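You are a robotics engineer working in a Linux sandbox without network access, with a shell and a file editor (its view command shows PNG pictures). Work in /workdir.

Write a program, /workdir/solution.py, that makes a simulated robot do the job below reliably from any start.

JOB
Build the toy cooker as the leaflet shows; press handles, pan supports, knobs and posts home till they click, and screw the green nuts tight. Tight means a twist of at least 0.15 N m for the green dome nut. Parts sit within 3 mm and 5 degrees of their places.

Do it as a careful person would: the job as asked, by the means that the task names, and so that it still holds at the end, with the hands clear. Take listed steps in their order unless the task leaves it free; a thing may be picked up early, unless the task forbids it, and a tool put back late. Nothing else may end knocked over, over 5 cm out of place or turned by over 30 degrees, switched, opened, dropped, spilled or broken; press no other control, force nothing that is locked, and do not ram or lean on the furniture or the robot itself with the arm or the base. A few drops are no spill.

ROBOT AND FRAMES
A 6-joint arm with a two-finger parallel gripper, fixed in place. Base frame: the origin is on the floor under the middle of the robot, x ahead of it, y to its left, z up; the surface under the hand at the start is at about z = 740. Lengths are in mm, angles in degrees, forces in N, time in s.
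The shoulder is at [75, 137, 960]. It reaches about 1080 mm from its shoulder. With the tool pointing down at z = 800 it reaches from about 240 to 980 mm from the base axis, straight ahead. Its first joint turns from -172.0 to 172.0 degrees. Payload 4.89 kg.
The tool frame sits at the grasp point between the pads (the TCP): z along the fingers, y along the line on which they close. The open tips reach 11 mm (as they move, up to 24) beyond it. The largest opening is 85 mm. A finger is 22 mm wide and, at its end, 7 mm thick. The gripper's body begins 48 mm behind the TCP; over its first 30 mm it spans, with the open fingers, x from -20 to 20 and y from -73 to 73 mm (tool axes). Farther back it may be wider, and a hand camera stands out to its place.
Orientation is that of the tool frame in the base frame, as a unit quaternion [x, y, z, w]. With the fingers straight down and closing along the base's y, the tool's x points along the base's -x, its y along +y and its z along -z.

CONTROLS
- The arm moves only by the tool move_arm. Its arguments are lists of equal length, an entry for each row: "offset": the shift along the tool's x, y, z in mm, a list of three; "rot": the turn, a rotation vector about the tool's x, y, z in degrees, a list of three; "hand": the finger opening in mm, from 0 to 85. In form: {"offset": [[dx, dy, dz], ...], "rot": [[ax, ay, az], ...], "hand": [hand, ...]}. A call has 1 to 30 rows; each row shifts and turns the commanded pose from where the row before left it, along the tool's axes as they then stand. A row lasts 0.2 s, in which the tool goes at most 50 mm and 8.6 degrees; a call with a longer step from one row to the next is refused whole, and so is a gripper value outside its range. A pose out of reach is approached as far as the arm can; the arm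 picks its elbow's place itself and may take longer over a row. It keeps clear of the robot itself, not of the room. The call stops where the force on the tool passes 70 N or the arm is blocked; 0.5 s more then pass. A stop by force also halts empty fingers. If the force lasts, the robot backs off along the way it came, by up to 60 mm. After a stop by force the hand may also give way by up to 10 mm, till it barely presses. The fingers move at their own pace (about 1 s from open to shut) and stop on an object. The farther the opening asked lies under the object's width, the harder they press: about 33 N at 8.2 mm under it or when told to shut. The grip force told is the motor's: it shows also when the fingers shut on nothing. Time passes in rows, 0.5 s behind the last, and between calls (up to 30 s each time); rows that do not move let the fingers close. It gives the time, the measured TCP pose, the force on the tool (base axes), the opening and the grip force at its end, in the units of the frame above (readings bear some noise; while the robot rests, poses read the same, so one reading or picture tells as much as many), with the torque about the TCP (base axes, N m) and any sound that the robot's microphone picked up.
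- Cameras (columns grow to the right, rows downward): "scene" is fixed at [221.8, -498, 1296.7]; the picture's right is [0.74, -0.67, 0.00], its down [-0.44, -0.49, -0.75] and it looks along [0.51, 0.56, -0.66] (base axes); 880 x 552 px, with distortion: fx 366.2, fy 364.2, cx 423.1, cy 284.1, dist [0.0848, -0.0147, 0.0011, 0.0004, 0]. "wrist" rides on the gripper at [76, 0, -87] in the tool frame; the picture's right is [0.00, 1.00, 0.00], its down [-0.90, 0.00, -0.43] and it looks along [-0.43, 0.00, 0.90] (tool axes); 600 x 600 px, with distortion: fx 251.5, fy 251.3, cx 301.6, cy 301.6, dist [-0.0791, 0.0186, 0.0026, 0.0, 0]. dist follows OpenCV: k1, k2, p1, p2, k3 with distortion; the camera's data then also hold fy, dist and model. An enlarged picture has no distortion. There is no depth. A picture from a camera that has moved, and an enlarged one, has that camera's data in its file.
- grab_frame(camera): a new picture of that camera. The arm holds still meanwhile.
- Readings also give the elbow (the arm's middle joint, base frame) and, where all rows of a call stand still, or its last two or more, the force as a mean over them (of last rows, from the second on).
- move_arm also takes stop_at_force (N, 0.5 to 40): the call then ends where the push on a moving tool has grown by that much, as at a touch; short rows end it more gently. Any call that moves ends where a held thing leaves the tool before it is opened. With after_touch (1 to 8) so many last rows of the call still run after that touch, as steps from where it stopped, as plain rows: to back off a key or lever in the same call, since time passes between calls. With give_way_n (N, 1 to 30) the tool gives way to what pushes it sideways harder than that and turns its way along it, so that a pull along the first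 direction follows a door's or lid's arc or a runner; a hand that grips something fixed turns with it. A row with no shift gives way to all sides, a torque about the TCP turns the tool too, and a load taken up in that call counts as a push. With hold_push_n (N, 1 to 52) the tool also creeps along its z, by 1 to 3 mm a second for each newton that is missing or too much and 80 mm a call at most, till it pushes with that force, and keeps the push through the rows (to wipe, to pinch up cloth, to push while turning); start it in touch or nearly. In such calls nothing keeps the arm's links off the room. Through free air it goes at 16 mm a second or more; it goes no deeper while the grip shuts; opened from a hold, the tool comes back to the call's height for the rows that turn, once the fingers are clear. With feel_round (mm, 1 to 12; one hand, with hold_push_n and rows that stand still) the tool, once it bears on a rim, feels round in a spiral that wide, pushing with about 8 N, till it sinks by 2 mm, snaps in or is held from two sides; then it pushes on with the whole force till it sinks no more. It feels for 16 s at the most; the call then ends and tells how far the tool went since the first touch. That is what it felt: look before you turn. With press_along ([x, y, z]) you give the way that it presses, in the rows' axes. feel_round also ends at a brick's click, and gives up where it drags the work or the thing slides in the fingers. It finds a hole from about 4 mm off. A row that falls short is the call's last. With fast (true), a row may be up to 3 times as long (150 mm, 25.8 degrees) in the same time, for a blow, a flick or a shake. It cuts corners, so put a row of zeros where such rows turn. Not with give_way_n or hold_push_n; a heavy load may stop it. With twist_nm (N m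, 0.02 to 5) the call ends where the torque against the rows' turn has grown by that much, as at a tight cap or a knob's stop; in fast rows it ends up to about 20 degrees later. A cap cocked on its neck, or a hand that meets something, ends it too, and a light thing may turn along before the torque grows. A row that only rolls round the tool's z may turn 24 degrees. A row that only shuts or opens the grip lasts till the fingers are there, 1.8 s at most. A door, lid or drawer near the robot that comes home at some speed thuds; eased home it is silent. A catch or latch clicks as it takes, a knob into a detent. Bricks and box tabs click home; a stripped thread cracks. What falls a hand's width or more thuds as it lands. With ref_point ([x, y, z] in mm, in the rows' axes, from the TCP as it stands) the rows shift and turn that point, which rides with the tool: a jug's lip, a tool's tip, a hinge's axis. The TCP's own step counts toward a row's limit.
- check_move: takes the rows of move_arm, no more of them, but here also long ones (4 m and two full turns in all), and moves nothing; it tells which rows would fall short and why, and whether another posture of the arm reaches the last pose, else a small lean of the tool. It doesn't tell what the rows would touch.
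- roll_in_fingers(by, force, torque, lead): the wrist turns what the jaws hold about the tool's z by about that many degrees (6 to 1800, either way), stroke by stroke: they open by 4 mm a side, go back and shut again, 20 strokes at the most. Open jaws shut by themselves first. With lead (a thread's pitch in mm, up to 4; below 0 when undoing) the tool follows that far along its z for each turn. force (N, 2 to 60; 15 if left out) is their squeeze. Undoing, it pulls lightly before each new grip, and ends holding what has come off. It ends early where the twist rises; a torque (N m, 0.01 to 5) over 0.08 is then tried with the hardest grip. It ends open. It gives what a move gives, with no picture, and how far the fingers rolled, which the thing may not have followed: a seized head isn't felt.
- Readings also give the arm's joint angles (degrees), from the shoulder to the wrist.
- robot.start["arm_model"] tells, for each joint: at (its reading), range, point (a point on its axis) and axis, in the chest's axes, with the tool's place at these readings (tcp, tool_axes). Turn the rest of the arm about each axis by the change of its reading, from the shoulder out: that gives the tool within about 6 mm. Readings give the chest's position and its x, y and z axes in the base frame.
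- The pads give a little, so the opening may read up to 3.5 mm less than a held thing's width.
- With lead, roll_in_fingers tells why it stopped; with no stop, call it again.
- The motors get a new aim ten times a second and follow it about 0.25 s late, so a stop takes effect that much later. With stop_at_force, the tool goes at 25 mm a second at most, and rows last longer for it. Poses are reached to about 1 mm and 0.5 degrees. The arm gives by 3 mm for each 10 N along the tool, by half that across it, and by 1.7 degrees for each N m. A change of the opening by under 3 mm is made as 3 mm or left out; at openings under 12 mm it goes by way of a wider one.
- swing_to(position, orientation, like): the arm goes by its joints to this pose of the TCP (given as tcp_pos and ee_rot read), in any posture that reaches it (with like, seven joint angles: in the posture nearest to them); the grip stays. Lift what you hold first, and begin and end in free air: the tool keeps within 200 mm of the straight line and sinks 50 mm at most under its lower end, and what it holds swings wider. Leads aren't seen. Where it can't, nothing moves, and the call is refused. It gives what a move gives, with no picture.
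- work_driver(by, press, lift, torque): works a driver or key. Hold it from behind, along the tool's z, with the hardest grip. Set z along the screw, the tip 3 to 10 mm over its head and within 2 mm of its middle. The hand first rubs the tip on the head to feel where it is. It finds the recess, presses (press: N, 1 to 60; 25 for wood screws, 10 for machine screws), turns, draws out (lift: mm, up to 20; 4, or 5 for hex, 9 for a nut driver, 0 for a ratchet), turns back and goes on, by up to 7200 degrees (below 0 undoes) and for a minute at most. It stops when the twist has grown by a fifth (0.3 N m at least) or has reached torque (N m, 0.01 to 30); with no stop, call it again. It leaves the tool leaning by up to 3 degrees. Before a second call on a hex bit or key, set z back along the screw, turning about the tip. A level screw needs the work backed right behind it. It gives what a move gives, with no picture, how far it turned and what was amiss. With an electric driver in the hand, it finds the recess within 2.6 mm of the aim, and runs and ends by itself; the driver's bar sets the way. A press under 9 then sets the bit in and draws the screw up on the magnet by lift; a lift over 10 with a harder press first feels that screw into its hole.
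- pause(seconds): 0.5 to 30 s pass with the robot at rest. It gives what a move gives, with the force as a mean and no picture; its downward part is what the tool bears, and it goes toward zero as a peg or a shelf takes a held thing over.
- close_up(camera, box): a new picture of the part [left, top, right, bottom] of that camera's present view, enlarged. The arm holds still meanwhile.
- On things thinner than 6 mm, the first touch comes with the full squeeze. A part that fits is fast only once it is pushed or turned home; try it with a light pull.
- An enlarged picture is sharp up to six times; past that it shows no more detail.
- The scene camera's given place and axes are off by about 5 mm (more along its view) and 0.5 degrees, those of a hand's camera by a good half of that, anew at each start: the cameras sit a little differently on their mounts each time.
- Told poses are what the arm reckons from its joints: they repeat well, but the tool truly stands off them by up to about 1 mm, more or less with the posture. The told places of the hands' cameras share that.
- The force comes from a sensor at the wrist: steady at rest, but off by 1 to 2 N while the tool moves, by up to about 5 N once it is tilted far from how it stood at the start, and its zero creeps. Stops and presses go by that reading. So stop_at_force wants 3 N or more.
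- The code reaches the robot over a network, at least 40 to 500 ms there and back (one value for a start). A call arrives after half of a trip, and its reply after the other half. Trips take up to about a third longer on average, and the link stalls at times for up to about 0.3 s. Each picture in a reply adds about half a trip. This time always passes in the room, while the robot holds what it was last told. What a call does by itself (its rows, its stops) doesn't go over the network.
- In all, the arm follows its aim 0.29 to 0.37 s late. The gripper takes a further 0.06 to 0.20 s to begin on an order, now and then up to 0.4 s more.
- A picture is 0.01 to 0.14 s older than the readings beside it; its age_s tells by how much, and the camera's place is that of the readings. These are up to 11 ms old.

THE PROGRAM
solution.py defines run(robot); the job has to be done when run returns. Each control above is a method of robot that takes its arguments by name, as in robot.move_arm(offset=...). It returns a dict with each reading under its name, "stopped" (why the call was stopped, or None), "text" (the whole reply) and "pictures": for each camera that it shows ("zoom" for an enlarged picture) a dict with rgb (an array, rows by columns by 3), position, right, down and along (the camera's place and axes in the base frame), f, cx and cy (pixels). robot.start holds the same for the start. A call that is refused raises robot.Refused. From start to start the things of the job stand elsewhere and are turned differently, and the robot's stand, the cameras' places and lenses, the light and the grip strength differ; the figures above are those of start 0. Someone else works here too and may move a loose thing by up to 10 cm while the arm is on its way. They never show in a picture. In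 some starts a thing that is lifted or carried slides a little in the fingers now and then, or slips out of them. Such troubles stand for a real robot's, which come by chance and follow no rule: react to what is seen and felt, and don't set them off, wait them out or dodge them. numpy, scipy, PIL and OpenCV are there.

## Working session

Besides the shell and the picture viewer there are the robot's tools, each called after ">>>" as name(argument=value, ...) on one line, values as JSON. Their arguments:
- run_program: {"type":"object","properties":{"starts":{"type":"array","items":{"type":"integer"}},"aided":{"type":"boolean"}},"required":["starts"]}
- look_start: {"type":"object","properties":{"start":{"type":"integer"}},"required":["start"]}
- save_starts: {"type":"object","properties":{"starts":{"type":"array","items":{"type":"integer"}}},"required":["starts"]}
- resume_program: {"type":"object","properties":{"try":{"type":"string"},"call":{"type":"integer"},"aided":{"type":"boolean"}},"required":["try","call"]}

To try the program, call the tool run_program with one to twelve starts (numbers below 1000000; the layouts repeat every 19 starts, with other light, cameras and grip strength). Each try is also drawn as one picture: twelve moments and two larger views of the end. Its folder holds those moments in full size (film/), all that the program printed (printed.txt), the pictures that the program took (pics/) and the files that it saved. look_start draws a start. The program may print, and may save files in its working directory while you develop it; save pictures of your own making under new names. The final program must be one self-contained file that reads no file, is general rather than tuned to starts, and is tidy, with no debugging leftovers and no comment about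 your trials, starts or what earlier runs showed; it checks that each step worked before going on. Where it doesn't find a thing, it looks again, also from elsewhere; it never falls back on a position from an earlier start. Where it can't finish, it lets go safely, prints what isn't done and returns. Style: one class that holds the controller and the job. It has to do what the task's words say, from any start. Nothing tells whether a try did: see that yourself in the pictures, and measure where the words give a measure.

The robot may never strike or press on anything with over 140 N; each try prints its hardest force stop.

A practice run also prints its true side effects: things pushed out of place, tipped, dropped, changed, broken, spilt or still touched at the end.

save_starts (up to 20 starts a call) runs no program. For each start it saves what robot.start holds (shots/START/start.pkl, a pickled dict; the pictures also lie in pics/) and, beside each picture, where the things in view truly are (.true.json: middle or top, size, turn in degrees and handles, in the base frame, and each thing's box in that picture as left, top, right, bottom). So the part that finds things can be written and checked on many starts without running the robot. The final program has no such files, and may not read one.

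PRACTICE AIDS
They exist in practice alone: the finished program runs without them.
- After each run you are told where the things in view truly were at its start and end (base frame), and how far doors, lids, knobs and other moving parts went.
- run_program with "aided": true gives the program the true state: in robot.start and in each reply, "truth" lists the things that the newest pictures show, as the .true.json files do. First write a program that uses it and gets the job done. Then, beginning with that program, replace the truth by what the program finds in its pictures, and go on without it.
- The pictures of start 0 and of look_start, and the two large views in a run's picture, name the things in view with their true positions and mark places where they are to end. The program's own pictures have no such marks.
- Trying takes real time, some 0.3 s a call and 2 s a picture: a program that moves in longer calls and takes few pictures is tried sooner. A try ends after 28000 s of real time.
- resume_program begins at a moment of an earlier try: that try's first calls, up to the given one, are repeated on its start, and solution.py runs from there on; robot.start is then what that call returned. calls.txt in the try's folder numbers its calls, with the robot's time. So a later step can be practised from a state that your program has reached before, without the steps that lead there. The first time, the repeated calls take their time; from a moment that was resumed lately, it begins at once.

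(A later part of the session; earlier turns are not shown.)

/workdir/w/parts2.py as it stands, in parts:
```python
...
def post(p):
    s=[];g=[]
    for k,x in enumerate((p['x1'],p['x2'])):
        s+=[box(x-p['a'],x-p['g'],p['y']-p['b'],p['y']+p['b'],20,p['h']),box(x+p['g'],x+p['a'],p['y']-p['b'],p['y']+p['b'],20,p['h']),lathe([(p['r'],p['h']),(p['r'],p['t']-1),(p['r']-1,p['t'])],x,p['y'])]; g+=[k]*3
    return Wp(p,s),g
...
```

>>> run_program(starts=[135,136,137,138,139,140,141,142,143,144,145,146])

```text
start 135: the program ran to its end; ended at 1416 s after 504 calls; force stops 0; side effects: none; picture: runs/045_start135/film.png
truly, at the start (base frame, mm): toy cooker body middle [592.0, 20.0, 779.0], turned -90.0 degrees; toy sink middle [606.0, 429.0, 756.0], turned 60.0 degrees; toy spout middle [529.0, -426.0, 748.0], turned 118.0 degrees; toy hob ring middle [423.0, -26.0, 745.0], turned -149.0 degrees; toy hob ring middle [660.0, 540.0, 745.0], turned 134.0 degrees; tiled back panel middle [565.0, -210.0, 788.0], turned 0.0 degrees; blue top rail middle [552.0, 231.0, 745.0], turned -8.0 degrees; red tap handle middle [656.0, -390.0, 749.0], turned -125.0 degrees; blue tap handle middle [639.0, 315.0, 749.0], turned 92.0 degrees; toy pan support middle [764.0, -289.0, 746.0], turned 115.0 degrees; toy cooker knob middle [427.0, 62.0, 749.0], turned 32.0 degrees; grooved post middle [565.0, -260.0, 807.0], turned -90.0 degrees; green dome nut middle [765.0, -457.0, 752.0], turned -161.0 degrees; toy pan support middle [397.0, -128.0, 746.0], turned -111.0 degrees; toy cooker knob middle [505.0, 335.0, 749.0], turned 168.0 degrees; grooved post middle [475.0, -260.0, 807.0], turned -90.0 degrees
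truly, at the end (base frame, mm): toy cooker body middle [592.0, 20.0, 779.0], turned -90.0 degrees; toy sink middle [558.0, 105.0, 798.0], turned -90.0 degrees; toy spout middle [602.0, 106.0, 822.0], turned -90.0 degrees; toy hob ring middle [604.0, -88.0, 805.0], turned 161.0 degrees; toy hob ring middle [604.0, -12.0, 805.0], turned 89.0 degrees; tiled back panel middle [670.0, 20.0, 844.0], turned -90.0 degrees; blue top rail middle [670.0, 21.0, 895.0], turned -90.0 degrees; red tap handle middle [617.0, 148.0, 809.0], turned -33.0 degrees; blue tap handle middle [617.0, 62.0, 809.0], turned 33.0 degrees; toy pan support middle [604.0, -88.0, 817.0], turned 90.0 degrees; toy cooker knob middle [530.0, -13.0, 809.0], turned 33.0 degrees; grooved post middle [670.0, 152.0, 846.0], turned 91.0 degrees; green dome nut middle [670.0, 152.0, 913.0], turned -128.0 degrees; toy pan support middle [604.0, -13.0, 817.0], turned -90.0 degrees; toy cooker knob middle [530.0, -88.0, 809.0], turned 107.0 degrees; grooved post middle [670.0, -112.0, 846.0], turned -90.0 degrees
Setback at the ring: the ring is not where it was

start 136: the program ran to its end; ended at 1506 s after 510 calls; force stops 0; side effects: none; picture: runs/045_start136/film.png
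truly, at the start (base frame, mm): toy cooker body middle [722.0, -46.0, 779.0], turned -87.0 degrees; toy sink middle [882.0, 3.0, 756.0], turned -112.0 degrees; toy spout middle [551.0, -92.0, 748.0], turned 62.0 degrees; toy hob ring middle [767.0, 358.0, 745.0], turned -82.0 degrees; toy hob ring middle [923.0, 283.0, 745.0], turned -160.0 degrees; tiled back panel middle [731.0, -249.0, 788.0], turned 4.0 degrees; blue top rail middle [687.0, 159.0, 745.0], turned 7.0 degrees; red tap handle middle [531.0, -318.0, 749.0], turned 127.0 degrees; blue tap handle middle [675.0, 383.0, 749.0], turned 147.0 degrees; toy pan support middle [765.0, -498.0, 746.0], turned 162.0 degrees; toy cooker knob middle [658.0, 267.0, 749.0], turned 101.0 degrees; grooved post middle [734.0, -298.0, 807.0], turned -86.0 degrees; green dome nut middle [748.0, -389.0, 752.0], turned -58.0 degrees; toy pan support middle [564.0, -437.0, 746.0], turned 32.0 degrees; toy cooker knob middle [876.0, 178.0, 749.0], turned 151.0 degrees; grooved post middle [645.0, -304.0, 807.0], turned -86.0 degrees
truly, at the end (base frame, mm): toy cooker body middle [722.0, -46.0, 779.0], turned -87.0 degrees; toy sink middle [683.0, 37.0, 798.0], turned -87.0 degrees; toy spout middle [728.0, 39.0, 822.0], turned -88.0 degrees; toy hob ring middle [736.0, -79.0, 805.0], turned -109.0 degrees; toy hob ring middle [739.0, -153.0, 805.0], turned 143.0 degrees; tiled back panel middle [800.0, -42.0, 844.0], turned -87.0 degrees; blue top rail middle [800.0, -42.0, 895.0], turned -88.0 degrees; red tap handle middle [741.0, 83.0, 809.0], turned 40.0 degrees; blue tap handle middle [745.0, -3.0, 809.0], turned 89.0 degrees; toy pan support middle [736.0, -78.0, 817.0], turned -177.0 degrees; toy cooker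 knob middle [665.0, -156.0, 809.0], turned 59.0 degrees; grooved post middle [794.0, 90.0, 846.0], turned -88.0 degrees; green dome nut middle [806.0, -174.0, 913.0], turned -66.0 degrees; toy pan support middle [739.0, -153.0, 817.0], turned 3.0 degrees; toy cooker knob middle [662.0, -82.0, 809.0], turned 123.0 degrees; grooved post middle [806.0, -174.0, 846.0], turned -87.0 degrees

start 137: the program ran to its end; ended at 1750 s after 602 calls; force stops 0; side effects: none; picture: runs/045_start137/film.png
truly, at the start (base frame, mm): toy cooker body middle [707.0, 15.0, 779.0], turned -90.0 degrees; toy sink middle [755.0, 356.0, 756.0], turned 57.0 degrees; toy spout middle [872.0, -26.0, 748.0], turned -44.0 degrees; toy hob ring middle [660.0, 342.0, 745.0], turned -95.0 degrees; toy hob ring middle [916.0, 298.0, 745.0], turned -43.0 degrees; tiled back panel middle [742.0, -244.0, 788.0], turned -13.0 degrees; blue top rail middle [737.0, 205.0, 745.0], turned 1.0 degrees; red tap handle middle [524.0, -370.0, 749.0], turned -148.0 degrees; blue tap handle middle [754.0, 488.0, 749.0], turned -165.0 degrees; toy pan support middle [539.0, -276.0, 746.0], turned 174.0 degrees; toy cooker knob middle [558.0, 2.0, 749.0], turned 165.0 degrees; grooved post middle [731.0, -293.0, 807.0], turned -103.0 degrees; green dome nut middle [860.0, -105.0, 752.0], turned -116.0 degrees; toy pan support middle [622.0, -424.0, 746.0], turned 19.0 degrees; toy cooker knob middle [584.0, 371.0, 749.0], turned -129.0 degrees; grooved post middle [643.0, -273.0, 807.0], turned -103.0 degrees
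truly, at the end (base frame, mm): toy cooker body middle [707.0, 15.0, 779.0], turned -90.0 degrees; toy sink middle [672.0, 100.0, 798.0], turned -90.0 degrees; toy spout middle [718.0, 100.0, 822.0], turned -90.0 degrees; toy hob ring middle [719.0, -18.0, 805.0], turned -125.0 degrees; toy hob ring middle [719.0, -93.0, 805.0], turned -104.0 degrees; tiled back panel middle [785.0, 15.0, 844.0], turned -90.0 degrees; blue top rail middle [785.0, 14.0, 895.0], turned -90.0 degrees; red tap handle middle [733.0, 143.0, 809.0], turned -60.0 degrees; blue tap handle middle [732.0, 57.0, 809.0], turned 120.0 degrees; toy pan support middle [719.0, -93.0, 817.0], turned 0.0 degrees; toy cooker knob middle [645.0, -18.0, 809.0], turned 150.0 degrees; grooved post middle [786.0, 147.0, 846.0], turned 90.0 degrees; green dome nut middle [786.0, 147.0, 913.0], turned -39.0 degrees; toy pan support middle [719.0, -18.0, 817.0], turned 0.0 degrees; toy cooker knob middle [645.0, -93.0, 809.0], turned -176.0 degrees; grooved post middle [785.0, -117.0, 846.0], turned -91.0 degrees
Setback at the support: the support slipped out of the fingers
Setback at the panel: the panel is not where it was

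start 138: the program ran to its end; ended at 1442 s after 512 calls; force stops 0; side effects: none; picture: runs/045_start138/film.png
truly, at the start (base frame, mm): toy cooker body middle [666.0, -25.0, 779.0], turned 18.0 degrees; toy sink middle [775.0, 316.0, 756.0], turned -39.0 degrees; toy spout middle [604.0, -467.0, 748.0], turned -61.0 degrees; toy hob ring middle [664.0, 331.0, 745.0], turned 121.0 degrees; toy hob ring middle [671.0, 457.0, 745.0], turned -169.0 degrees; tiled back panel middle [652.0, -232.0, 788.0], turned 4.0 degrees; blue top rail middle [634.0, 205.0, 745.0], turned -1.0 degrees; red tap handle middle [715.0, -378.0, 749.0], turned 18.0 degrees; blue tap handle middle [568.0, 331.0, 749.0], turned -158.0 degrees; toy pan support middle [755.0, -519.0, 746.0], turned 142.0 degrees; toy cooker knob middle [866.0, 451.0, 749.0], turned 22.0 degrees; grooved post middle [656.0, -281.0, 807.0], turned -86.0 degrees; green dome nut middle [694.0, -442.0, 752.0], turned 22.0 degrees; toy pan support middle [579.0, -362.0, 746.0], turned -2.0 degrees; toy cooker knob middle [531.0, 143.0, 749.0], turned 91.0 degrees; grooved post middle [566.0, -288.0, 807.0], turned -86.0 degrees
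truly, at the end (base frame, mm): toy cooker body middle [666.0, -25.0, 779.0], turned 18.0 degrees; toy sink middle [596.0, -85.0, 798.0], turned 18.0 degrees; toy spout middle [582.0, -42.0, 822.0], turned 18.0 degrees; toy hob ring middle [765.0, 19.0, 805.0], turned 94.0 degrees; toy hob ring middle [694.0, -4.0, 805.0], turned 149.0 degrees; tiled back panel middle [642.0, 48.0, 844.0], turned 18.0 degrees; blue top rail middle [642.0, 48.0, 895.0], turned 18.0 degrees; red tap handle middle [537.0, -41.0, 809.0], turned 79.0 degrees; blue tap handle middle [618.0, -14.0, 809.0], turned -108.0 degrees; toy pan support middle [765.0, 19.0, 817.0], turned -162.0 degrees; toy cooker knob middle [717.0, -74.0, 809.0], turned -17.0 degrees; grooved post middle [517.0, 8.0, 846.0], turned 18.0 degrees; green dome nut middle [768.0, 89.0, 913.0], turned 57.0 degrees; toy pan support middle [694.0, -4.0, 817.0], turned 18.0 degrees; toy cooker knob middle [788.0, -51.0, 809.0], turned -13.0 degrees; grooved post middle [768.0, 89.0, 846.0], turned 18.0 degrees

start 139: the program ran to its end; ended at 1557 s after 578 calls; force stops 0; side effects: none; picture: runs/045_start139/film.png
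truly, at the start (base frame, mm): toy cooker body middle [598.0, 54.0, 779.0], turned -91.0 degrees; toy sink middle [698.0, 341.0, 756.0], turned 176.0 degrees; toy spout middle [775.0, 27.0, 748.0], turned -51.0 degrees; toy hob ring middle [596.0, 361.0, 745.0], turned 110.0 degrees; toy hob ring middle [646.0, 482.0, 745.0], turned -64.0 degrees; tiled back panel middle [635.0, -158.0, 788.0], turned 0.0 degrees; blue top rail middle [581.0, 271.0, 745.0], turned 1.0 degrees; red tap handle middle [488.0, -306.0, 749.0], turned 94.0 degrees; blue tap handle middle [584.0, 561.0, 749.0], turned -148.0 degrees; toy pan support middle [754.0, -412.0, 746.0], turned 95.0 degrees; toy cooker knob middle [441.0, 352.0, 749.0], turned -95.0 degrees; grooved post middle [635.0, -208.0, 807.0], turned -90.0 degrees; green dome nut middle [531.0, -413.0, 752.0], turned -123.0 degrees; toy pan support middle [584.0, -318.0, 746.0], turned -154.0 degrees; toy cooker knob middle [493.0, 498.0, 749.0], turned 70.0 degrees; grooved post middle [545.0, -209.0, 807.0], turned -90.0 degrees
truly, at the end (base frame, mm): toy cooker body middle [598.0, 54.0, 779.0], turned -91.0 degrees; toy sink middle [564.0, 139.0, 798.0], turned -90.0 degrees; toy spout middle [609.0, 138.0, 822.0], turned -90.0 degrees; toy hob ring middle [610.0, 20.0, 805.0], turned 79.0 degrees; toy hob ring middle [608.0, -54.0, 805.0], turned -141.0 degrees; tiled back panel middle [676.0, 53.0, 844.0], turned -91.0 degrees; blue top rail middle [676.0, 54.0, 895.0], turned 89.0 degrees; red tap handle middle [625.0, 181.0, 809.0], turned -179.0 degrees; blue tap handle middle [624.0, 95.0, 809.0], turned 136.0 degrees; toy pan support middle [609.0, -55.0, 817.0], turned 89.0 degrees; toy cooker knob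 middle [536.0, 21.0, 809.0], turned -143.0 degrees; grooved post middle [678.0, 185.0, 846.0], turned 89.0 degrees; green dome nut middle [674.0, -79.0, 913.0], turned -104.0 degrees; toy pan support middle [610.0, 20.0, 817.0], turned 179.0 degrees; toy cooker knob middle [535.0, -54.0, 809.0], turned 25.0 degrees; grooved post middle [674.0, -79.0, 846.0], turned -91.0 degrees
Setback at the support: the support is not where it was
Setback at the nut: the nut slipped out of the fingers

start 140: the program ran to its end; ended at 1315 s after 494 calls; force stops 0; side effects: none; picture: runs/045_start140/film.png
truly, at the start (base frame, mm): toy cooker body middle [607.0, -154.0, 779.0], turned 106.0 degrees; toy sink middle [642.0, 299.0, 756.0], turned 14.0 degrees; toy spout middle [856.0, -391.0, 748.0], turned -65.0 degrees; toy hob ring middle [442.0, 134.0, 745.0], turned 26.0 degrees; toy hob ring middle [523.0, 242.0, 745.0], turned -105.0 degrees; tiled back panel middle [515.0, -369.0, 788.0], turned -3.0 degrees; blue top rail middle [550.0, 60.0, 745.0], turned 1.0 degrees; red tap handle middle [409.0, -622.0, 749.0], turned 24.0 degrees; blue tap handle middle [691.0, 148.0, 749.0], turned -77.0 degrees; toy pan support middle [713.0, -477.0, 746.0], turned -61.0 degrees; toy cooker knob middle [415.0, -32.0, 749.0], turned 88.0 degrees; grooved post middle [513.0, -419.0, 807.0], turned -93.0 degrees; green dome nut middle [523.0, -499.0, 752.0], turned -45.0 degrees; toy pan support middle [706.0, -586.0, 746.0], turned 53.0 degrees; toy cooker knob middle [601.0, 168.0, 749.0], turned 102.0 degrees; grooved post middle [423.0, -414.0, 807.0], turned -93.0 degrees
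truly, at the end (base frame, mm): toy cooker body middle [606.0, -155.0, 779.0], turned 105.0 degrees; toy sink middle [663.0, -227.0, 798.0], turned -75.0 degrees; toy spout middle [619.0, -240.0, 822.0], turned 106.0 degrees; toy hob ring middle [586.0, -127.0, 805.0], turned -64.0 degrees; toy hob ring middle [566.0, -53.0, 805.0], turned -166.0 degrees; tiled back panel middle [530.0, -175.0, 844.0], turned -75.0 degrees; blue top rail middle [532.0, -176.0, 895.0], turned -75.0 degrees; red tap handle middle [616.0, -285.0, 809.0], turned 160.0 degrees; blue tap handle middle [593.0, -202.0, 809.0], turned -107.0 degrees; toy pan support middle [586.0, -126.0, 817.0], turned -75.0 degrees; toy cooker knob middle [657.0, -107.0, 809.0], turned 88.0 degrees; grooved post middle [566.0, -303.0, 846.0], turned -75.0 degrees; green dome nut middle [566.0, -303.0, 913.0], turned -55.0 degrees; toy pan support middle [566.0, -54.0, 817.0], turned 105.0 degrees; toy cooker knob middle [637.0, -34.0, 809.0], turned 87.0 degrees; grooved post middle [496.0, -48.0, 846.0], turned -74.0 degrees

start 141: the program ran to its end; ended at 1548 s after 588 calls; force stops 0; side effects: none; picture: runs/045_start141/film.png
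truly, at the start (base frame, mm): toy cooker body middle [774.0, -155.0, 779.0], turned -8.0 degrees; toy sink middle [886.0, 411.0, 756.0], turned -88.0 degrees; toy spout middle [929.0, -457.0, 748.0], turned -13.0 degrees; toy hob ring middle [865.0, 230.0, 745.0], turned 45.0 degrees; toy hob ring middle [672.0, 405.0, 745.0], turned 96.0 degrees; tiled back panel middle [776.0, -314.0, 788.0], turned 1.0 degrees; blue top rail middle [725.0, 112.0, 745.0], turned -8.0 degrees; red tap handle middle [591.0, -376.0, 749.0], turned 110.0 degrees; blue tap handle middle [1049.0, 294.0, 749.0], turned -105.0 degrees; toy pan support middle [673.0, -614.0, 746.0], turned -174.0 degrees; toy cooker knob middle [666.0, 12.0, 749.0], turned -153.0 degrees; grooved post middle [777.0, -364.0, 807.0], turned -89.0 degrees; green dome nut middle [910.0, -577.0, 752.0], turned -82.0 degrees; toy pan support middle [778.0, -523.0, 746.0], turned -3.0 degrees; toy cooker knob middle [701.0, 232.0, 749.0], turned -8.0 degrees; grooved post middle [687.0, -365.0, 807.0], turned -89.0 degrees
truly, at the end (base frame, mm): toy cooker body middle [774.0, -155.0, 779.0], turned -8.0 degrees; toy sink middle [685.0, -178.0, 798.0], turned 172.0 degrees; toy spout middle [692.0, -134.0, 822.0], turned -8.0 degrees; toy hob ring middle [808.0, -148.0, 805.0], turned 15.0 degrees; toy hob ring middle [883.0, -159.0, 805.0], turned 43.0 degrees; tiled back panel middle [785.0, -79.0, 844.0], turned -8.0 degrees; blue top rail middle [784.0, -78.0, 895.0], turned -8.0 degrees; red tap handle middle [651.0, -112.0, 809.0], turned 57.0 degrees; blue tap handle middle [736.0, -124.0, 809.0], turned -82.0 degrees; toy pan support middle [808.0, -148.0, 817.0], turned 172.0 degrees; toy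 cooker knob middle [872.0, -232.0, 809.0], turned -130.0 degrees; grooved post middle [654.0, -59.0, 846.0], turned -8.0 degrees; green dome nut middle [654.0, -59.0, 913.0], turned -75.0 degrees; toy pan support middle [883.0, -159.0, 817.0], turned -8.0 degrees; toy cooker knob middle [798.0, -221.0, 809.0], turned -75.0 degrees; grooved post middle [916.0, -97.0, 846.0], turned -8.0 degrees
Setback at the ring: the ring slipped out of the fingers

start 142: the program ran to its end; ended at 1481 s after 549 calls; force stops 0; side effects: none; picture: runs/045_start142/film.png
truly, at the start (base frame, mm): toy cooker body middle [765.0, 50.0, 779.0], turned -90.0 degrees; toy sink middle [803.0, 317.0, 756.0], turned 39.0 degrees; toy spout middle [590.0, -206.0, 748.0], turned -114.0 degrees; toy hob ring middle [636.0, 454.0, 745.0], turned 179.0 degrees; toy hob ring middle [929.0, 170.0, 745.0], turned 73.0 degrees; tiled back panel middle [775.0, -151.0, 788.0], turned 6.0 degrees; blue top rail middle [596.0, 154.0, 745.0], turned 101.0 degrees; red tap handle middle [710.0, -305.0, 749.0], turned 178.0 degrees; blue tap handle middle [719.0, 254.0, 749.0], turned -9.0 degrees; toy pan support middle [788.0, -378.0, 746.0], turned 176.0 degrees; toy cooker knob middle [886.0, 443.0, 749.0], turned 169.0 degrees; grooved post middle [779.0, -201.0, 807.0], turned -84.0 degrees; green dome nut middle [662.0, -282.0, 752.0], turned -47.0 degrees; toy pan support middle [950.0, -333.0, 746.0], turned -155.0 degrees; toy cooker knob middle [710.0, 405.0, 749.0], turned -80.0 degrees; grooved post middle [690.0, -210.0, 807.0], turned -84.0 degrees
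truly, at the end (base frame, mm): toy cooker body middle [765.0, 50.0, 779.0], turned -90.0 degrees; toy sink middle [729.0, 136.0, 798.0], turned -90.0 degrees; toy spout middle [774.0, 136.0, 822.0], turned -90.0 degrees; toy hob ring middle [777.0, -57.0, 805.0], turned 88.0 degrees; toy hob ring middle [777.0, 18.0, 805.0], turned 58.0 degrees; tiled back panel middle [843.0, 50.0, 844.0], turned -90.0 degrees; blue top rail middle [842.0, 51.0, 895.0], turned 90.0 degrees; red tap handle middle [790.0, 178.0, 809.0], turned -118.0 degrees; blue tap handle middle [790.0, 92.0, 809.0], turned 35.0 degrees; toy pan support middle [777.0, 17.0, 817.0], turned -180.0 degrees; toy cooker knob middle [703.0, -58.0, 809.0], turned 140.0 degrees; grooved post middle [843.0, 182.0, 846.0], turned 90.0 degrees; green dome nut middle [843.0, 182.0, 913.0], turned -1.0 degrees; toy pan support middle [777.0, -58.0, 817.0], turned 90.0 degrees; toy cooker knob middle [703.0, 17.0, 809.0], turned -109.0 degrees; grooved post middle [843.0, -82.0, 846.0], turned -90.0 degrees
Setback at the ring: the ring is not where it was

start 143: the program ran to its end; ended at 1431 s after 536 calls; force stops 0; side effects: none; picture: runs/045_start143/film.png
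truly, at the start (base frame, mm): toy cooker body middle [720.0, -106.0, 779.0], turned -98.0 degrees; toy sink middle [652.0, 211.0, 756.0], turned 156.0 degrees; toy spout middle [911.0, -63.0, 748.0], turned -85.0 degrees; toy hob ring middle [937.0, 196.0, 745.0], turned -32.0 degrees; toy hob ring middle [790.0, 228.0, 745.0], turned -82.0 degrees; tiled back panel middle [776.0, -318.0, 788.0], turned -2.0 degrees; blue top rail middle [724.0, 113.0, 745.0], turned 7.0 degrees; red tap handle middle [576.0, -419.0, 749.0], turned 155.0 degrees; blue tap handle middle [801.0, 306.0, 749.0], turned -11.0 degrees; toy pan support middle [749.0, -576.0, 746.0], turned 158.0 degrees; toy cooker knob middle [883.0, 302.0, 749.0], turned -37.0 degrees; grooved post middle [774.0, -368.0, 807.0], turned -92.0 degrees; green dome nut middle [580.0, -486.0, 752.0], turned -102.0 degrees; toy pan support middle [651.0, -532.0, 746.0], turned -83.0 degrees; toy cooker knob middle [1030.0, 298.0, 749.0], turned -136.0 degrees; grooved post middle [684.0, -365.0, 807.0], turned -92.0 degrees
truly, at the end (base frame, mm): toy cooker body middle [720.0, -106.0, 779.0], turned -98.0 degrees; toy sink middle [697.0, -17.0, 798.0], turned 81.0 degrees; toy spout middle [742.0, -23.0, 822.0], turned -97.0 degrees; toy hob ring middle [728.0, -140.0, 805.0], turned -56.0 degrees; toy hob ring middle [716.0, -214.0, 805.0], turned -149.0 degrees; tiled back panel middle [797.0, -117.0, 844.0], turned -98.0 degrees; blue top rail middle [798.0, -116.0, 895.0], turned -98.0 degrees; red tap handle middle [763.0, 17.0, 809.0], turned -125.0 degrees; blue tap handle middle [751.0, -68.0, 809.0], turned -109.0 degrees; toy pan support middle [717.0, -214.0, 817.0], turned 172.0 degrees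; toy cooker knob middle [644.0, -204.0, 809.0], turned -92.0 degrees; grooved post middle [816.0, 14.0, 846.0], turned -98.0 degrees; green dome nut middle [816.0, 14.0, 913.0], turned -65.0 degrees; toy pan support middle [728.0, -140.0, 817.0], turned -98.0 degrees; toy cooker knob middle [654.0, -130.0, 809.0], turned -158.0 degrees; grooved post middle [779.0, -248.0, 846.0], turned -98.0 degrees

start 144: the program ran to its end; ended at 1381 s after 495 calls; force stops 0; side effects: none; picture: runs/045_start144/film.png
truly, at the start (base frame, mm): toy cooker body middle [715.0, -18.0, 779.0], turned -89.0 degrees; toy sink middle [709.0, 511.0, 756.0], turned -48.0 degrees; toy spout middle [685.0, -517.0, 748.0], turned 51.0 degrees; toy hob ring middle [556.0, 12.0, 745.0], turned -62.0 degrees; toy hob ring middle [682.0, 367.0, 745.0], turned -10.0 degrees; tiled back panel middle [664.0, -221.0, 788.0], turned -7.0 degrees; blue top rail middle [779.0, 216.0, 745.0], turned 10.0 degrees; red tap handle middle [767.0, -349.0, 749.0], turned -151.0 degrees; blue tap handle middle [553.0, 382.0, 749.0], turned -154.0 degrees; toy pan support middle [884.0, -137.0, 746.0], turned -1.0 degrees; toy cooker knob middle [791.0, 301.0, 749.0], turned 176.0 degrees; grooved post middle [657.0, -271.0, 807.0], turned -97.0 degrees; green dome nut middle [968.0, -323.0, 752.0], turned -84.0 degrees; toy pan support middle [884.0, -243.0, 746.0], turned -96.0 degrees; toy cooker knob middle [799.0, 406.0, 749.0], turned -40.0 degrees; grooved post middle [568.0, -259.0, 807.0], turned -97.0 degrees
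truly, at the end (base frame, mm): toy cooker body middle [715.0, -18.0, 779.0], turned -89.0 degrees; toy sink middle [679.0, 67.0, 798.0], turned -89.0 degrees; toy spout middle [724.0, 67.0, 822.0], turned -89.0 degrees; toy hob ring middle [728.0, -50.0, 805.0], turned -60.0 degrees; toy hob ring middle [728.0, -126.0, 805.0], turned -84.0 degrees; tiled back panel middle [793.0, -16.0, 844.0], turned -89.0 degrees; blue top rail middle [793.0, -17.0, 895.0], turned -89.0 degrees; red tap handle middle [739.0, 111.0, 809.0], turned -30.0 degrees; blue tap handle middle [740.0, 25.0, 809.0], turned 131.0 degrees; toy pan support middle [728.0, -50.0, 817.0], turned -90.0 degrees; toy cooker knob middle [654.0, -126.0, 809.0], turned 134.0 degrees; grooved post middle [792.0, 115.0, 846.0], turned -89.0 degrees; green dome nut middle [795.0, -149.0, 913.0], turned -73.0 degrees; toy pan support middle [728.0, -125.0, 817.0], turned -89.0 degrees; toy cooker knob middle [654.0, -51.0, 809.0], turned -71.0 degrees; grooved post middle [795.0, -149.0, 846.0], turned -89.0 degrees

start 145: the program ran to its end; ended at 1437 s after 514 calls; force stops 0; side effects: none; picture: runs/045_start145/film.png
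truly, at the start (base frame, mm): toy cooker body middle [686.0, -45.0, 779.0], turned -85.0 degrees; toy sink middle [730.0, 252.0, 756.0], turned -96.0 degrees; toy spout middle [840.0, -302.0, 748.0], turned -70.0 degrees; toy hob ring middle [492.0, 304.0, 745.0], turned 154.0 degrees; toy hob ring middle [466.0, 65.0, 745.0], turned -23.0 degrees; tiled back panel middle [615.0, -260.0, 788.0], turned 0.0 degrees; blue top rail middle [600.0, 160.0, 745.0], turned 1.0 degrees; red tap handle middle [434.0, -333.0, 749.0], turned 60.0 degrees; blue tap handle middle [650.0, 454.0, 749.0], turned -152.0 degrees; toy pan support middle [657.0, -428.0, 746.0], turned -150.0 degrees; toy cooker knob middle [502.0, 221.0, 749.0], turned 178.0 degrees; grooved post middle [615.0, -310.0, 807.0], turned -90.0 degrees; green dome nut middle [469.0, -115.0, 752.0], turned -98.0 degrees; toy pan support middle [872.0, -459.0, 746.0], turned -27.0 degrees; toy cooker knob middle [542.0, -123.0, 749.0], turned 95.0 degrees; grooved post middle [525.0, -310.0, 807.0], turned -90.0 degrees
truly, at the end (base frame, mm): toy cooker body middle [686.0, -45.0, 779.0], turned -85.0 degrees; toy sink middle [644.0, 37.0, 798.0], turned 96.0 degrees; toy spout middle [688.0, 40.0, 822.0], turned -83.0 degrees; toy hob ring middle [707.0, -151.0, 805.0], turned 70.0 degrees; toy hob ring middle [701.0, -77.0, 805.0], turned -32.0 degrees; tiled back panel middle [764.0, -36.0, 844.0], turned -85.0 degrees; blue top rail middle [763.0, -37.0, 895.0], turned -85.0 degrees; red tap handle middle [699.0, 85.0, 809.0], turned 141.0 degrees; blue tap handle middle [707.0, -1.0, 809.0], turned 138.0 degrees; toy pan support middle [701.0, -76.0, 817.0], turned -175.0 degrees; toy cooker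 knob middle [634.0, -158.0, 809.0], turned 79.0 degrees; grooved post middle [752.0, 94.0, 846.0], turned -85.0 degrees; green dome nut middle [752.0, 94.0, 913.0], turned -103.0 degrees; toy pan support middle [708.0, -151.0, 817.0], turned 5.0 degrees; toy cooker knob middle [627.0, -83.0, 809.0], turned 72.0 degrees; grooved post middle [776.0, -169.0, 846.0], turned -85.0 degrees
Setback at the support: the support is not where it was

start 146: the program ran to its end; ended at 1735 s after 584 calls; force stops 0; side effects: none; picture: runs/045_start146/film.png
truly, at the start (base frame, mm): toy cooker body middle [560.0, -157.0, 779.0], turned 152.0 degrees; toy sink middle [670.0, 308.0, 756.0], turned -81.0 degrees; toy spout middle [741.0, -582.0, 748.0], turned 76.0 degrees; toy hob ring middle [707.0, 164.0, 745.0], turned 77.0 degrees; toy hob ring middle [886.0, 243.0, 745.0], turned 60.0 degrees; tiled back panel middle [605.0, -365.0, 788.0], turned 0.0 degrees; blue top rail middle [607.0, 71.0, 745.0], turned 1.0 degrees; red tap handle middle [568.0, -663.0, 749.0], turned 51.0 degrees; blue tap handle middle [588.0, 241.0, 749.0], turned 107.0 degrees; toy pan support middle [563.0, -545.0, 746.0], turned 47.0 degrees; toy cooker knob middle [638.0, 214.0, 749.0], turned 73.0 degrees; grooved post middle [605.0, -415.0, 807.0], turned -90.0 degrees; green dome nut middle [664.0, -489.0, 752.0], turned 47.0 degrees; toy pan support middle [852.0, -472.0, 746.0], turned -4.0 degrees; toy cooker knob middle [434.0, 223.0, 749.0], turned -63.0 degrees; grooved post middle [515.0, -415.0, 807.0], turned -90.0 degrees
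truly, at the end (base frame, mm): toy cooker body middle [560.0, -157.0, 779.0], turned 152.0 degrees; toy sink middle [652.0, -165.0, 798.0], turned 153.0 degrees; toy spout middle [630.0, -205.0, 822.0], turned 153.0 degrees; toy hob ring middle [525.0, -152.0, 805.0], turned 49.0 degrees; toy hob ring middle [458.0, -117.0, 805.0], turned 18.0 degrees; tiled back panel middle [524.0, -226.0, 844.0], turned -28.0 degrees; blue top rail middle [524.0, -226.0, 895.0], turned -28.0 degrees; red tap handle middle [661.0, -238.0, 809.0], turned 36.0 degrees; blue tap handle middle [585.0, -198.0, 809.0], turned 124.0 degrees; toy pan support middle [525.0, -152.0, 817.0], turned -28.0 degrees; toy cooker knob middle [493.0, -52.0, 809.0], turned 73.0 degrees; grooved post middle [640.0, -287.0, 846.0], turned -28.0 degrees; green dome nut middle [640.0, -287.0, 913.0], turned 49.0 degrees; toy pan support middle [458.0, -118.0, 817.0], turned -27.0 degrees; toy cooker knob middle [559.0, -87.0, 809.0], turned 26.0 degrees; grooved post middle [406.0, -165.0, 846.0], turned -28.0 degrees
Setback at the support: the support did not come between the fingers as meant
Setback at the knob: the knob slipped out of the fingers
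```

```bash
cd /workdir; cat > w/chk.py <<'E'
import numpy as np,sys
# per start: body x y turn | sink x y z turn | spout x y z turn | ring ring | panel(turn) | rail(turn) | red | blue | support(turn) | knob | post(turn) | nut | support(turn) | knob | post(turn)
NAMES=['sink','spout','ring','ring','panel','rail','red','blue','support','knob','post','nut','support','knob','post']
SEATS=dict(sink=([(-85,-35)],798,180),spout=([(-85,10)],822,360),ring=([(33,12),(108,12)],805,0),panel=([(0,78)],844,180),rail=([(0,78)],895,180),
 red=([(-128,25)],809,0),blue=([(-42,25)],809,0),support=([(33,12),(108,12)],817,90),knob=([(33,-62),(108,-62)],809,0),post=([(-132,78),(132,78)],846,180),nut=([(-132,78),(132,78)],913,0))
for line in sys.stdin:
    if not line.strip(): continue
    parts=[np.array(p.split(),float) for p in line.split('|')]
    s,bx,by,bt=parts[0]; c,sn=np.cos(np.radians(bt)),np.sin(np.radians(bt)); worst=(0,''); wa=(0,''); used=set()
    assert len(parts)==16,(s,len(parts))
    for n,p in zip(NAMES,parts[1:]):
        dx,dy=p[0]-bx,p[1]-by; q=np.array([dx*c+dy*sn,-dx*sn+dy*c]); seats,z,sym=SEATS[n]
        k=int(np.argmin([np.hypot(*(q-t)) for t in seats])); used.add((n,k))
        worst=max(worst,(round(float(np.linalg.norm([*(q-seats[k]),p[2]-z])),1),n))
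        if sym: wa=max(wa,(abs((p[3]-bt+sym/2)%sym-sym/2),n))
    print(int(s),'worst mm',worst,'worst deg',wa,'seats',len(used))
E
python3 w/chk.py <<'E'
135 592 20 -90|558 105 798 -90|602 106 822 -90|604 -88 805|604 -12 805|670 20 844 -90|670 21 895 -90|617 148 809|617 62 809|604 -88 817 90|530 -13 809|670 152 846 91|670 152 913|604 -13 817 -90|530 -88 809|670 -112 846 -90
136 722 -46 -87|683 37 798 -87|728 39 822 -88|736 -79 805|739 -153 805|800 -42 844 -87|800 -42 895 -88|741 83 809|745 -3 809|736 -78 817 -177|665 -156 809|794 90 846 -88|806 -174 913|739 -153 817 3|662 -82 809|806 -174 846 -87
137 707 15 -90|672 100 798 -90|718 100 822 -90|719 -18 805|719 -93 805|785 15 844 -90|785 14 895 -90|733 143 809|732 57 809|719 -93 817 0|645 -18 809|786 147 846 90|786 147 913|719 -18 817 0|645 -93 809|785 -117 846 -91
138 666 -25 18|596 -85 798 18|582 -42 822 18|765 19 805|694 -4 805|642 48 844 18|642 48 895 18|537 -41 809|618 -14 809|765 19 817 -162|717 -74 809|517 8 846 18|768 89 913|694 -4 817 18|788 -51 809|768 89 846 18
139 598 54 -91|564 139 798 -90|609 138 822 -90|610 20 805|608 -54 805|676 53 844 -91|676 54 895 89|625 181 809|624 95 809|609 -55 817 89|536 21 809|678 185 846 89|674 -79 913|610 20 817 179|535 -54 809|674 -79 846 -91
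140 606 -155 105|663 -227 798 -75|619 -240 822 106|586 -127 805|566 -53 805|530 -175 844 -75|532 -176 895 -75|616 -285 809|593 -202 809|586 -126 817 -75|657 -107 809|566 -303 846 -75|566 -303 913|566 -54 817 105|637 -34 809|496 -48 846 -74
141 774 -155 -8|685 -178 798 172|692 -134 822 -8|808 -148 805|883 -159 805|785 -79 844 -8|784 -78 895 -8|651 -112 809|736 -124 809|808 -148 817 172|872 -232 809|654 -59 846 -8|654 -59 913|883 -159 817 -8|798 -221 809|916 -97 846 -8
142 765 50 -90|729 136 798 -90|774 136 822 -90|777 -57 805|777 18 805|843 50 844 -90|842 51 895 90|790 178 809|790 92 809|777 17 817 -180|703 -58 809|843 182 846 90|843 182 913|777 -58 817 90|703 17 809|843 -82 846 -90
143 720 -106 -98|697 -17 798 81|742 -23 822 -97|728 -140 805|716 -214 805|797 -117 844 -98|798 -116 895 -98|763 17 809|751 -68 809|717 -214 817 172|644 -204 809|816 14 846 -98|816 14 913|728 -140 817 -98|654 -130 809|779 -248 846 -98
144 715 -18 -89|679 67 798 -89|724 67 822 -89|728 -50 805|728 -126 805|793 -16 844 -89|793 -17 895 -89|739 111 809|740 25 809|728 -50 817 -90|654 -126 809|792 115 846 -89|795 -149 913|728 -125 817 -89|654 -51 809|795 -149 846 -89
145 686 -45 -85|644 37 798 96|688 40 822 -83|707 -151 805|701 -77 805|764 -36 844 -85|763 -37 895 -85|699 85 809|707 -1 809|701 -76 817 -175|634 -158 809|752 94 846 -85|752 94 913|708 -151 817 5|627 -83 809|776 -169 846 -85
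146 560 -157 152|652 -165 798 153|630 -205 822 153|525 -152 805|458 -117 805|524 -226 844 -28|524 -226 895 -28|661 -238 809|585 -198 809|525 -152 817 -28|493 -52 809|640 -287 846 -28|640 -287 913|458 -118 817 -27|559 -87 809|406 -165 846 -28
E
for r in runs/045_*; do echo $r torque $(grep -c "torque asked" $r/replies.txt) crack $(grep -ci "crack" $r/replies.txt) thud $(grep -ci "thud" $r/replies.txt) click $(grep -ci "click" $r/replies.txt); done; ls runs/045_start135; grep -m1 -B8 -A8 "torque asked" runs/045_start135/replies.txt | cut -c1-220
```

```text
135 worst mm (1.0, 'spout') worst deg (np.float64(1.0), 'post') seats 15
136 worst mm (1.3, 'knob') worst deg (np.float64(1.0), 'spout') seats 15
137 worst mm (1.0, 'spout') worst deg (np.float64(1.0), 'post') seats 15
138 worst mm (1.2, 'rail') worst deg (np.float64(0.0), 'support') seats 15
139 worst mm (1.4, 'rail') worst deg (np.float64(1.0), 'spout') seats 15
140 worst mm (1.6, 'sink') worst deg (np.float64(1.0), 'spout') seats 15
141 worst mm (1.2, 'panel') worst deg (np.float64(0.0), 'support') seats 15
142 worst mm (1.4, 'spout') worst deg (np.float64(0.0), 'support') seats 15
143 worst mm (1.1, 'ring') worst deg (np.float64(1.0), 'spout') seats 15
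144 worst mm (1.4, 'red') worst deg (np.float64(1.0), 'support') seats 15
145 worst mm (2.2, 'panel') worst deg (np.float64(2.0), 'spout') seats 15
146 worst mm (1.5, 'support') worst deg (np.float64(1.0), 'support') seats 15
runs/045_start135 torque crack thud click
runs/045_start136 torque crack thud click
runs/045_start137 torque crack thud click
runs/045_start138 torque crack thud click
runs/045_start139 torque crack thud click
runs/045_start140 torque crack thud click
runs/045_start141 torque crack thud click
runs/045_start142 torque crack thud click
runs/045_start143 torque crack thud click
runs/045_start144 torque crack thud click
runs/045_start145 torque crack thud click
runs/045_start146 torque crack thud click
calls.txt
film
film.png
pics
printed.txt
solution.pygrep: runs/045_start135/replies.txt: No such file or directory
grep: runs/045_start135/replies.txt: No such file or directory
grep: runs/045_start135/replies.txt: No such file or directory
grep: runs/045_start135/replies.txt: No such file or directory
grep: runs/045_start136/replies.txt: No such file or directory
grep: runs/045_start136/replies.txt: No such file or directory
grep: runs/045_start136/replies.txt: No such file or directory
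grep: runs/045_start136/replies.txt: No such file or directory
grep: runs/045_start137/replies.txt: No such file or directory
grep: runs/045_start137/replies.txt: No such file or directory
grep: runs/045_start137/replies.txt: No such file or directory
grep: runs/045_start137/replies.txt: No such file or directory
grep: runs/045_start138/replies.txt: No such file or directory
grep: runs/045_start138/replies.txt: No such file or directory
grep: runs/045_start138/replies.txt: No such file or directory
grep: runs/045_start138/replies.txt: No such file or directory
grep: runs/045_start139/replies.txt: No such file or directory
grep: runs/045_start139/replies.txt: No such file or directory
grep: runs/045_start139/replies.txt: No such file or directory
grep: runs/045_start139/replies.txt: No such file or directory
grep: runs/045_start140/replies.txt: No such file or directory
grep: runs/045_start140/replies.txt: No such file or directory
grep: runs/045_start140/replies.txt: No such file or directory
grep: runs/045_start140/replies.txt: No such file or directory
grep: runs/045_start141/replies.txt: No such file or directory
grep: runs/045_start141/replies.txt: No such file or directory
grep: runs/045_start141/replies.txt: No such file or directory
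grep: runs/045_start141/replies.txt: No such file or directory
grep: runs/045_start142/replies.txt: No such file or directory
grep: runs/045_start142/replies.txt: No such file or directory
grep: runs/045_start142/replies.txt: No such file or directory
grep: runs/045_start142/replies.txt: No such file or directory
grep: runs/045_start143/replies.txt: No such file or directory
grep: runs/045_start143/replies.txt: No such file or directory
grep: runs/045_start143/replies.txt: No such file or directory
grep: runs/045_start143/replies.txt: No such file or directory
grep: runs/045_start144/replies.txt: No such file or directory
grep: runs/045_start144/replies.txt: No such file or directory
grep: runs/045_start144/replies.txt: No such file or directory
grep: runs/045_start144/replies.txt: No such file or directory
grep: runs/045_start145/replies.txt: No such file or directory
grep: runs/045_start145/replies.txt: No such file or directory
grep: runs/045_start145/replies.txt: No such file or directory
grep: runs/045_start145/replies.txt: No such file or directory
grep: runs/045_start146/replies.txt: No such file or directory
grep: runs/045_start146/replies.txt: No such file or directory
grep: runs/045_start146/replies.txt: No such file or directory
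grep: runs/045_start146/replies.txt: No such file or directory
grep: runs/045_start135/replies.txt: No such file or directory
```

View /workdir/runs/045_start146/film.png

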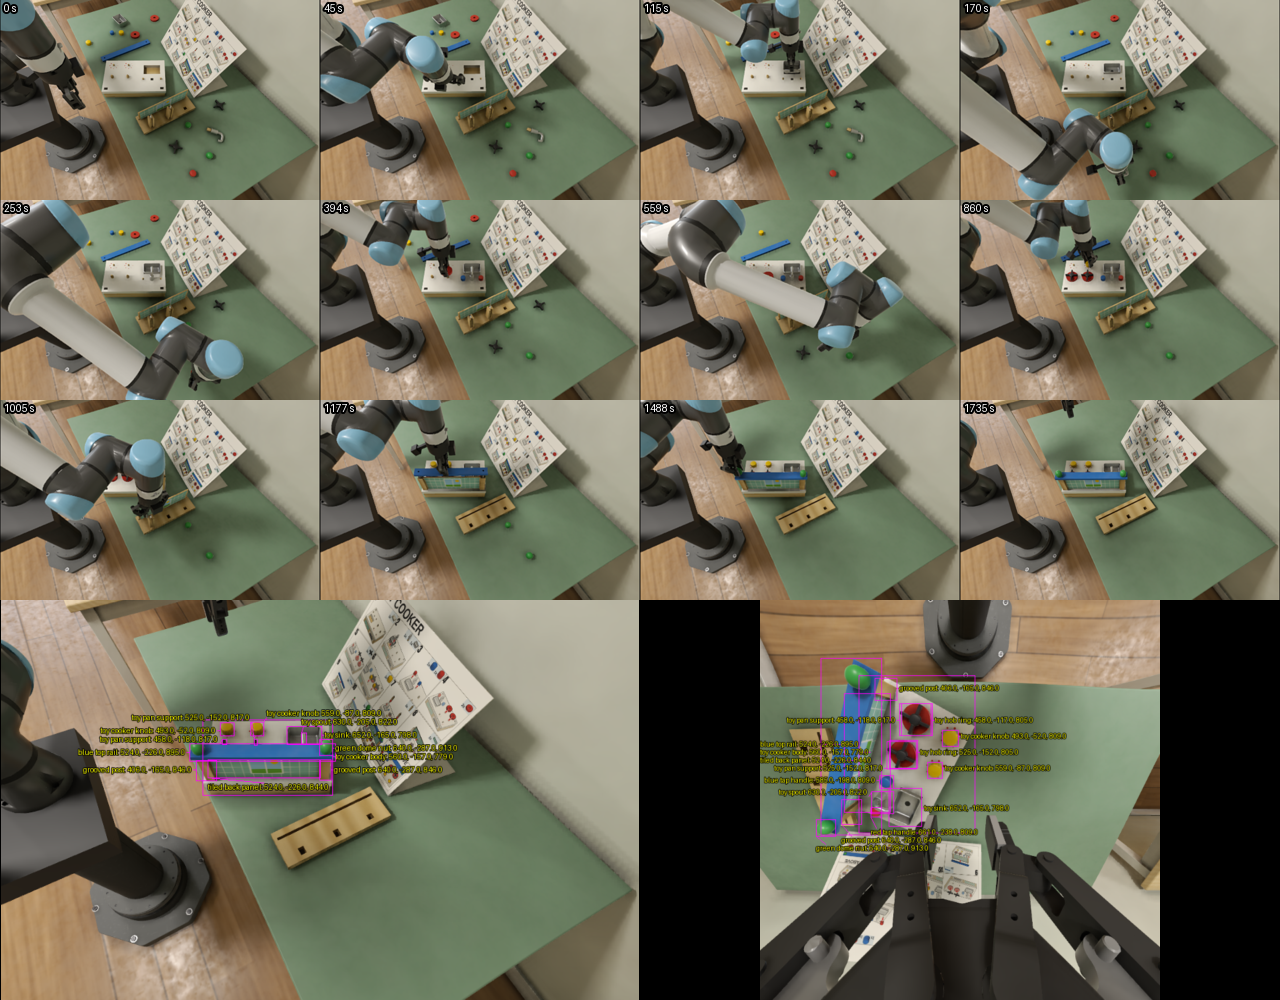

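```bash
cd /workdir; ls runs/045_start135/film | tail -5; ls runs/045_start135/pics | tail -6; tail -5 runs/045_start135/calls.txt | cut -c1-200; grep -h "roll_in" runs/045_start135/calls.txt | cut -c1-250
```

```text
07_627s.png
08_817s.png
09_1047s.png
10_1265s.png
11_1416s.png
556_zoom.json
556_zoom.png
558_zoom.json
558_zoom.png
561_zoom.json
561_zoom.png
500 1406.2 s move_arm
501 1406.4 s close_up
502 1410.7 s move_arm
503 1410.9 s close_up
504 1415.6 s move_arm
442 1047.2 s roll_in_fingers
444 1118.8 s roll_in_fingers
446 1139.9 s roll_in_fingers
476 1265.2 s roll_in_fingers
478 1336.7 s roll_in_fingers
480 1358.8 s roll_in_fingers
```

```bash
cd /workdir; python3 - <<'E'
from PIL import Image,ImageDraw
import glob
rs=sorted(glob.glob('runs/045_*'))
M=Image.new('RGB',(4*400,3*400))
for i,r in enumerate(rs):
    im=Image.open(r+'/film.png').convert('RGB')
    f=sorted(glob.glob(r+'/film/*.png'))[-1]
    s=Image.open(f).convert('RGB')
    import numpy as np
    a=np.array(s).astype(int); blue=(a[...,2]>a[...,0]+60)&(a[...,2]>a[...,1]+25)&(a[...,0]<70)
    from scipy import ndimage
    l,n=ndimage.label(blue); k=np.argmax(np.bincount(l.ravel())[1:])+1; y,x=ndimage.center_of_mass(l==k)
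    c=s.crop((int(x-115),int(y-100),int(x+115),int(y+130))).resize((400,400),Image.LANCZOS)
    ImageDraw.Draw(c).text((4,4),r[-3:],fill=(255,255,0))
    M.paste(c,(i%4*400,i//4*400))
M.save('w/a.png'); print(s.size)
E
for r in runs/045_*; do echo $r $(grep -c roll_in $r/calls.txt) $(grep -c "Not done" $r/printed.txt); done
```

```text
(640, 400)
runs/045_start135 6 0
runs/045_start136 6 0
runs/045_start137 6 0
runs/045_start138 6 0
runs/045_start139 6 0
runs/045_start140 6 0
runs/045_start141 6 0
runs/045_start142 6 0
runs/045_start143 6 0
runs/045_start144 6 0
runs/045_start145 6 0
runs/045_start146 6 0
```

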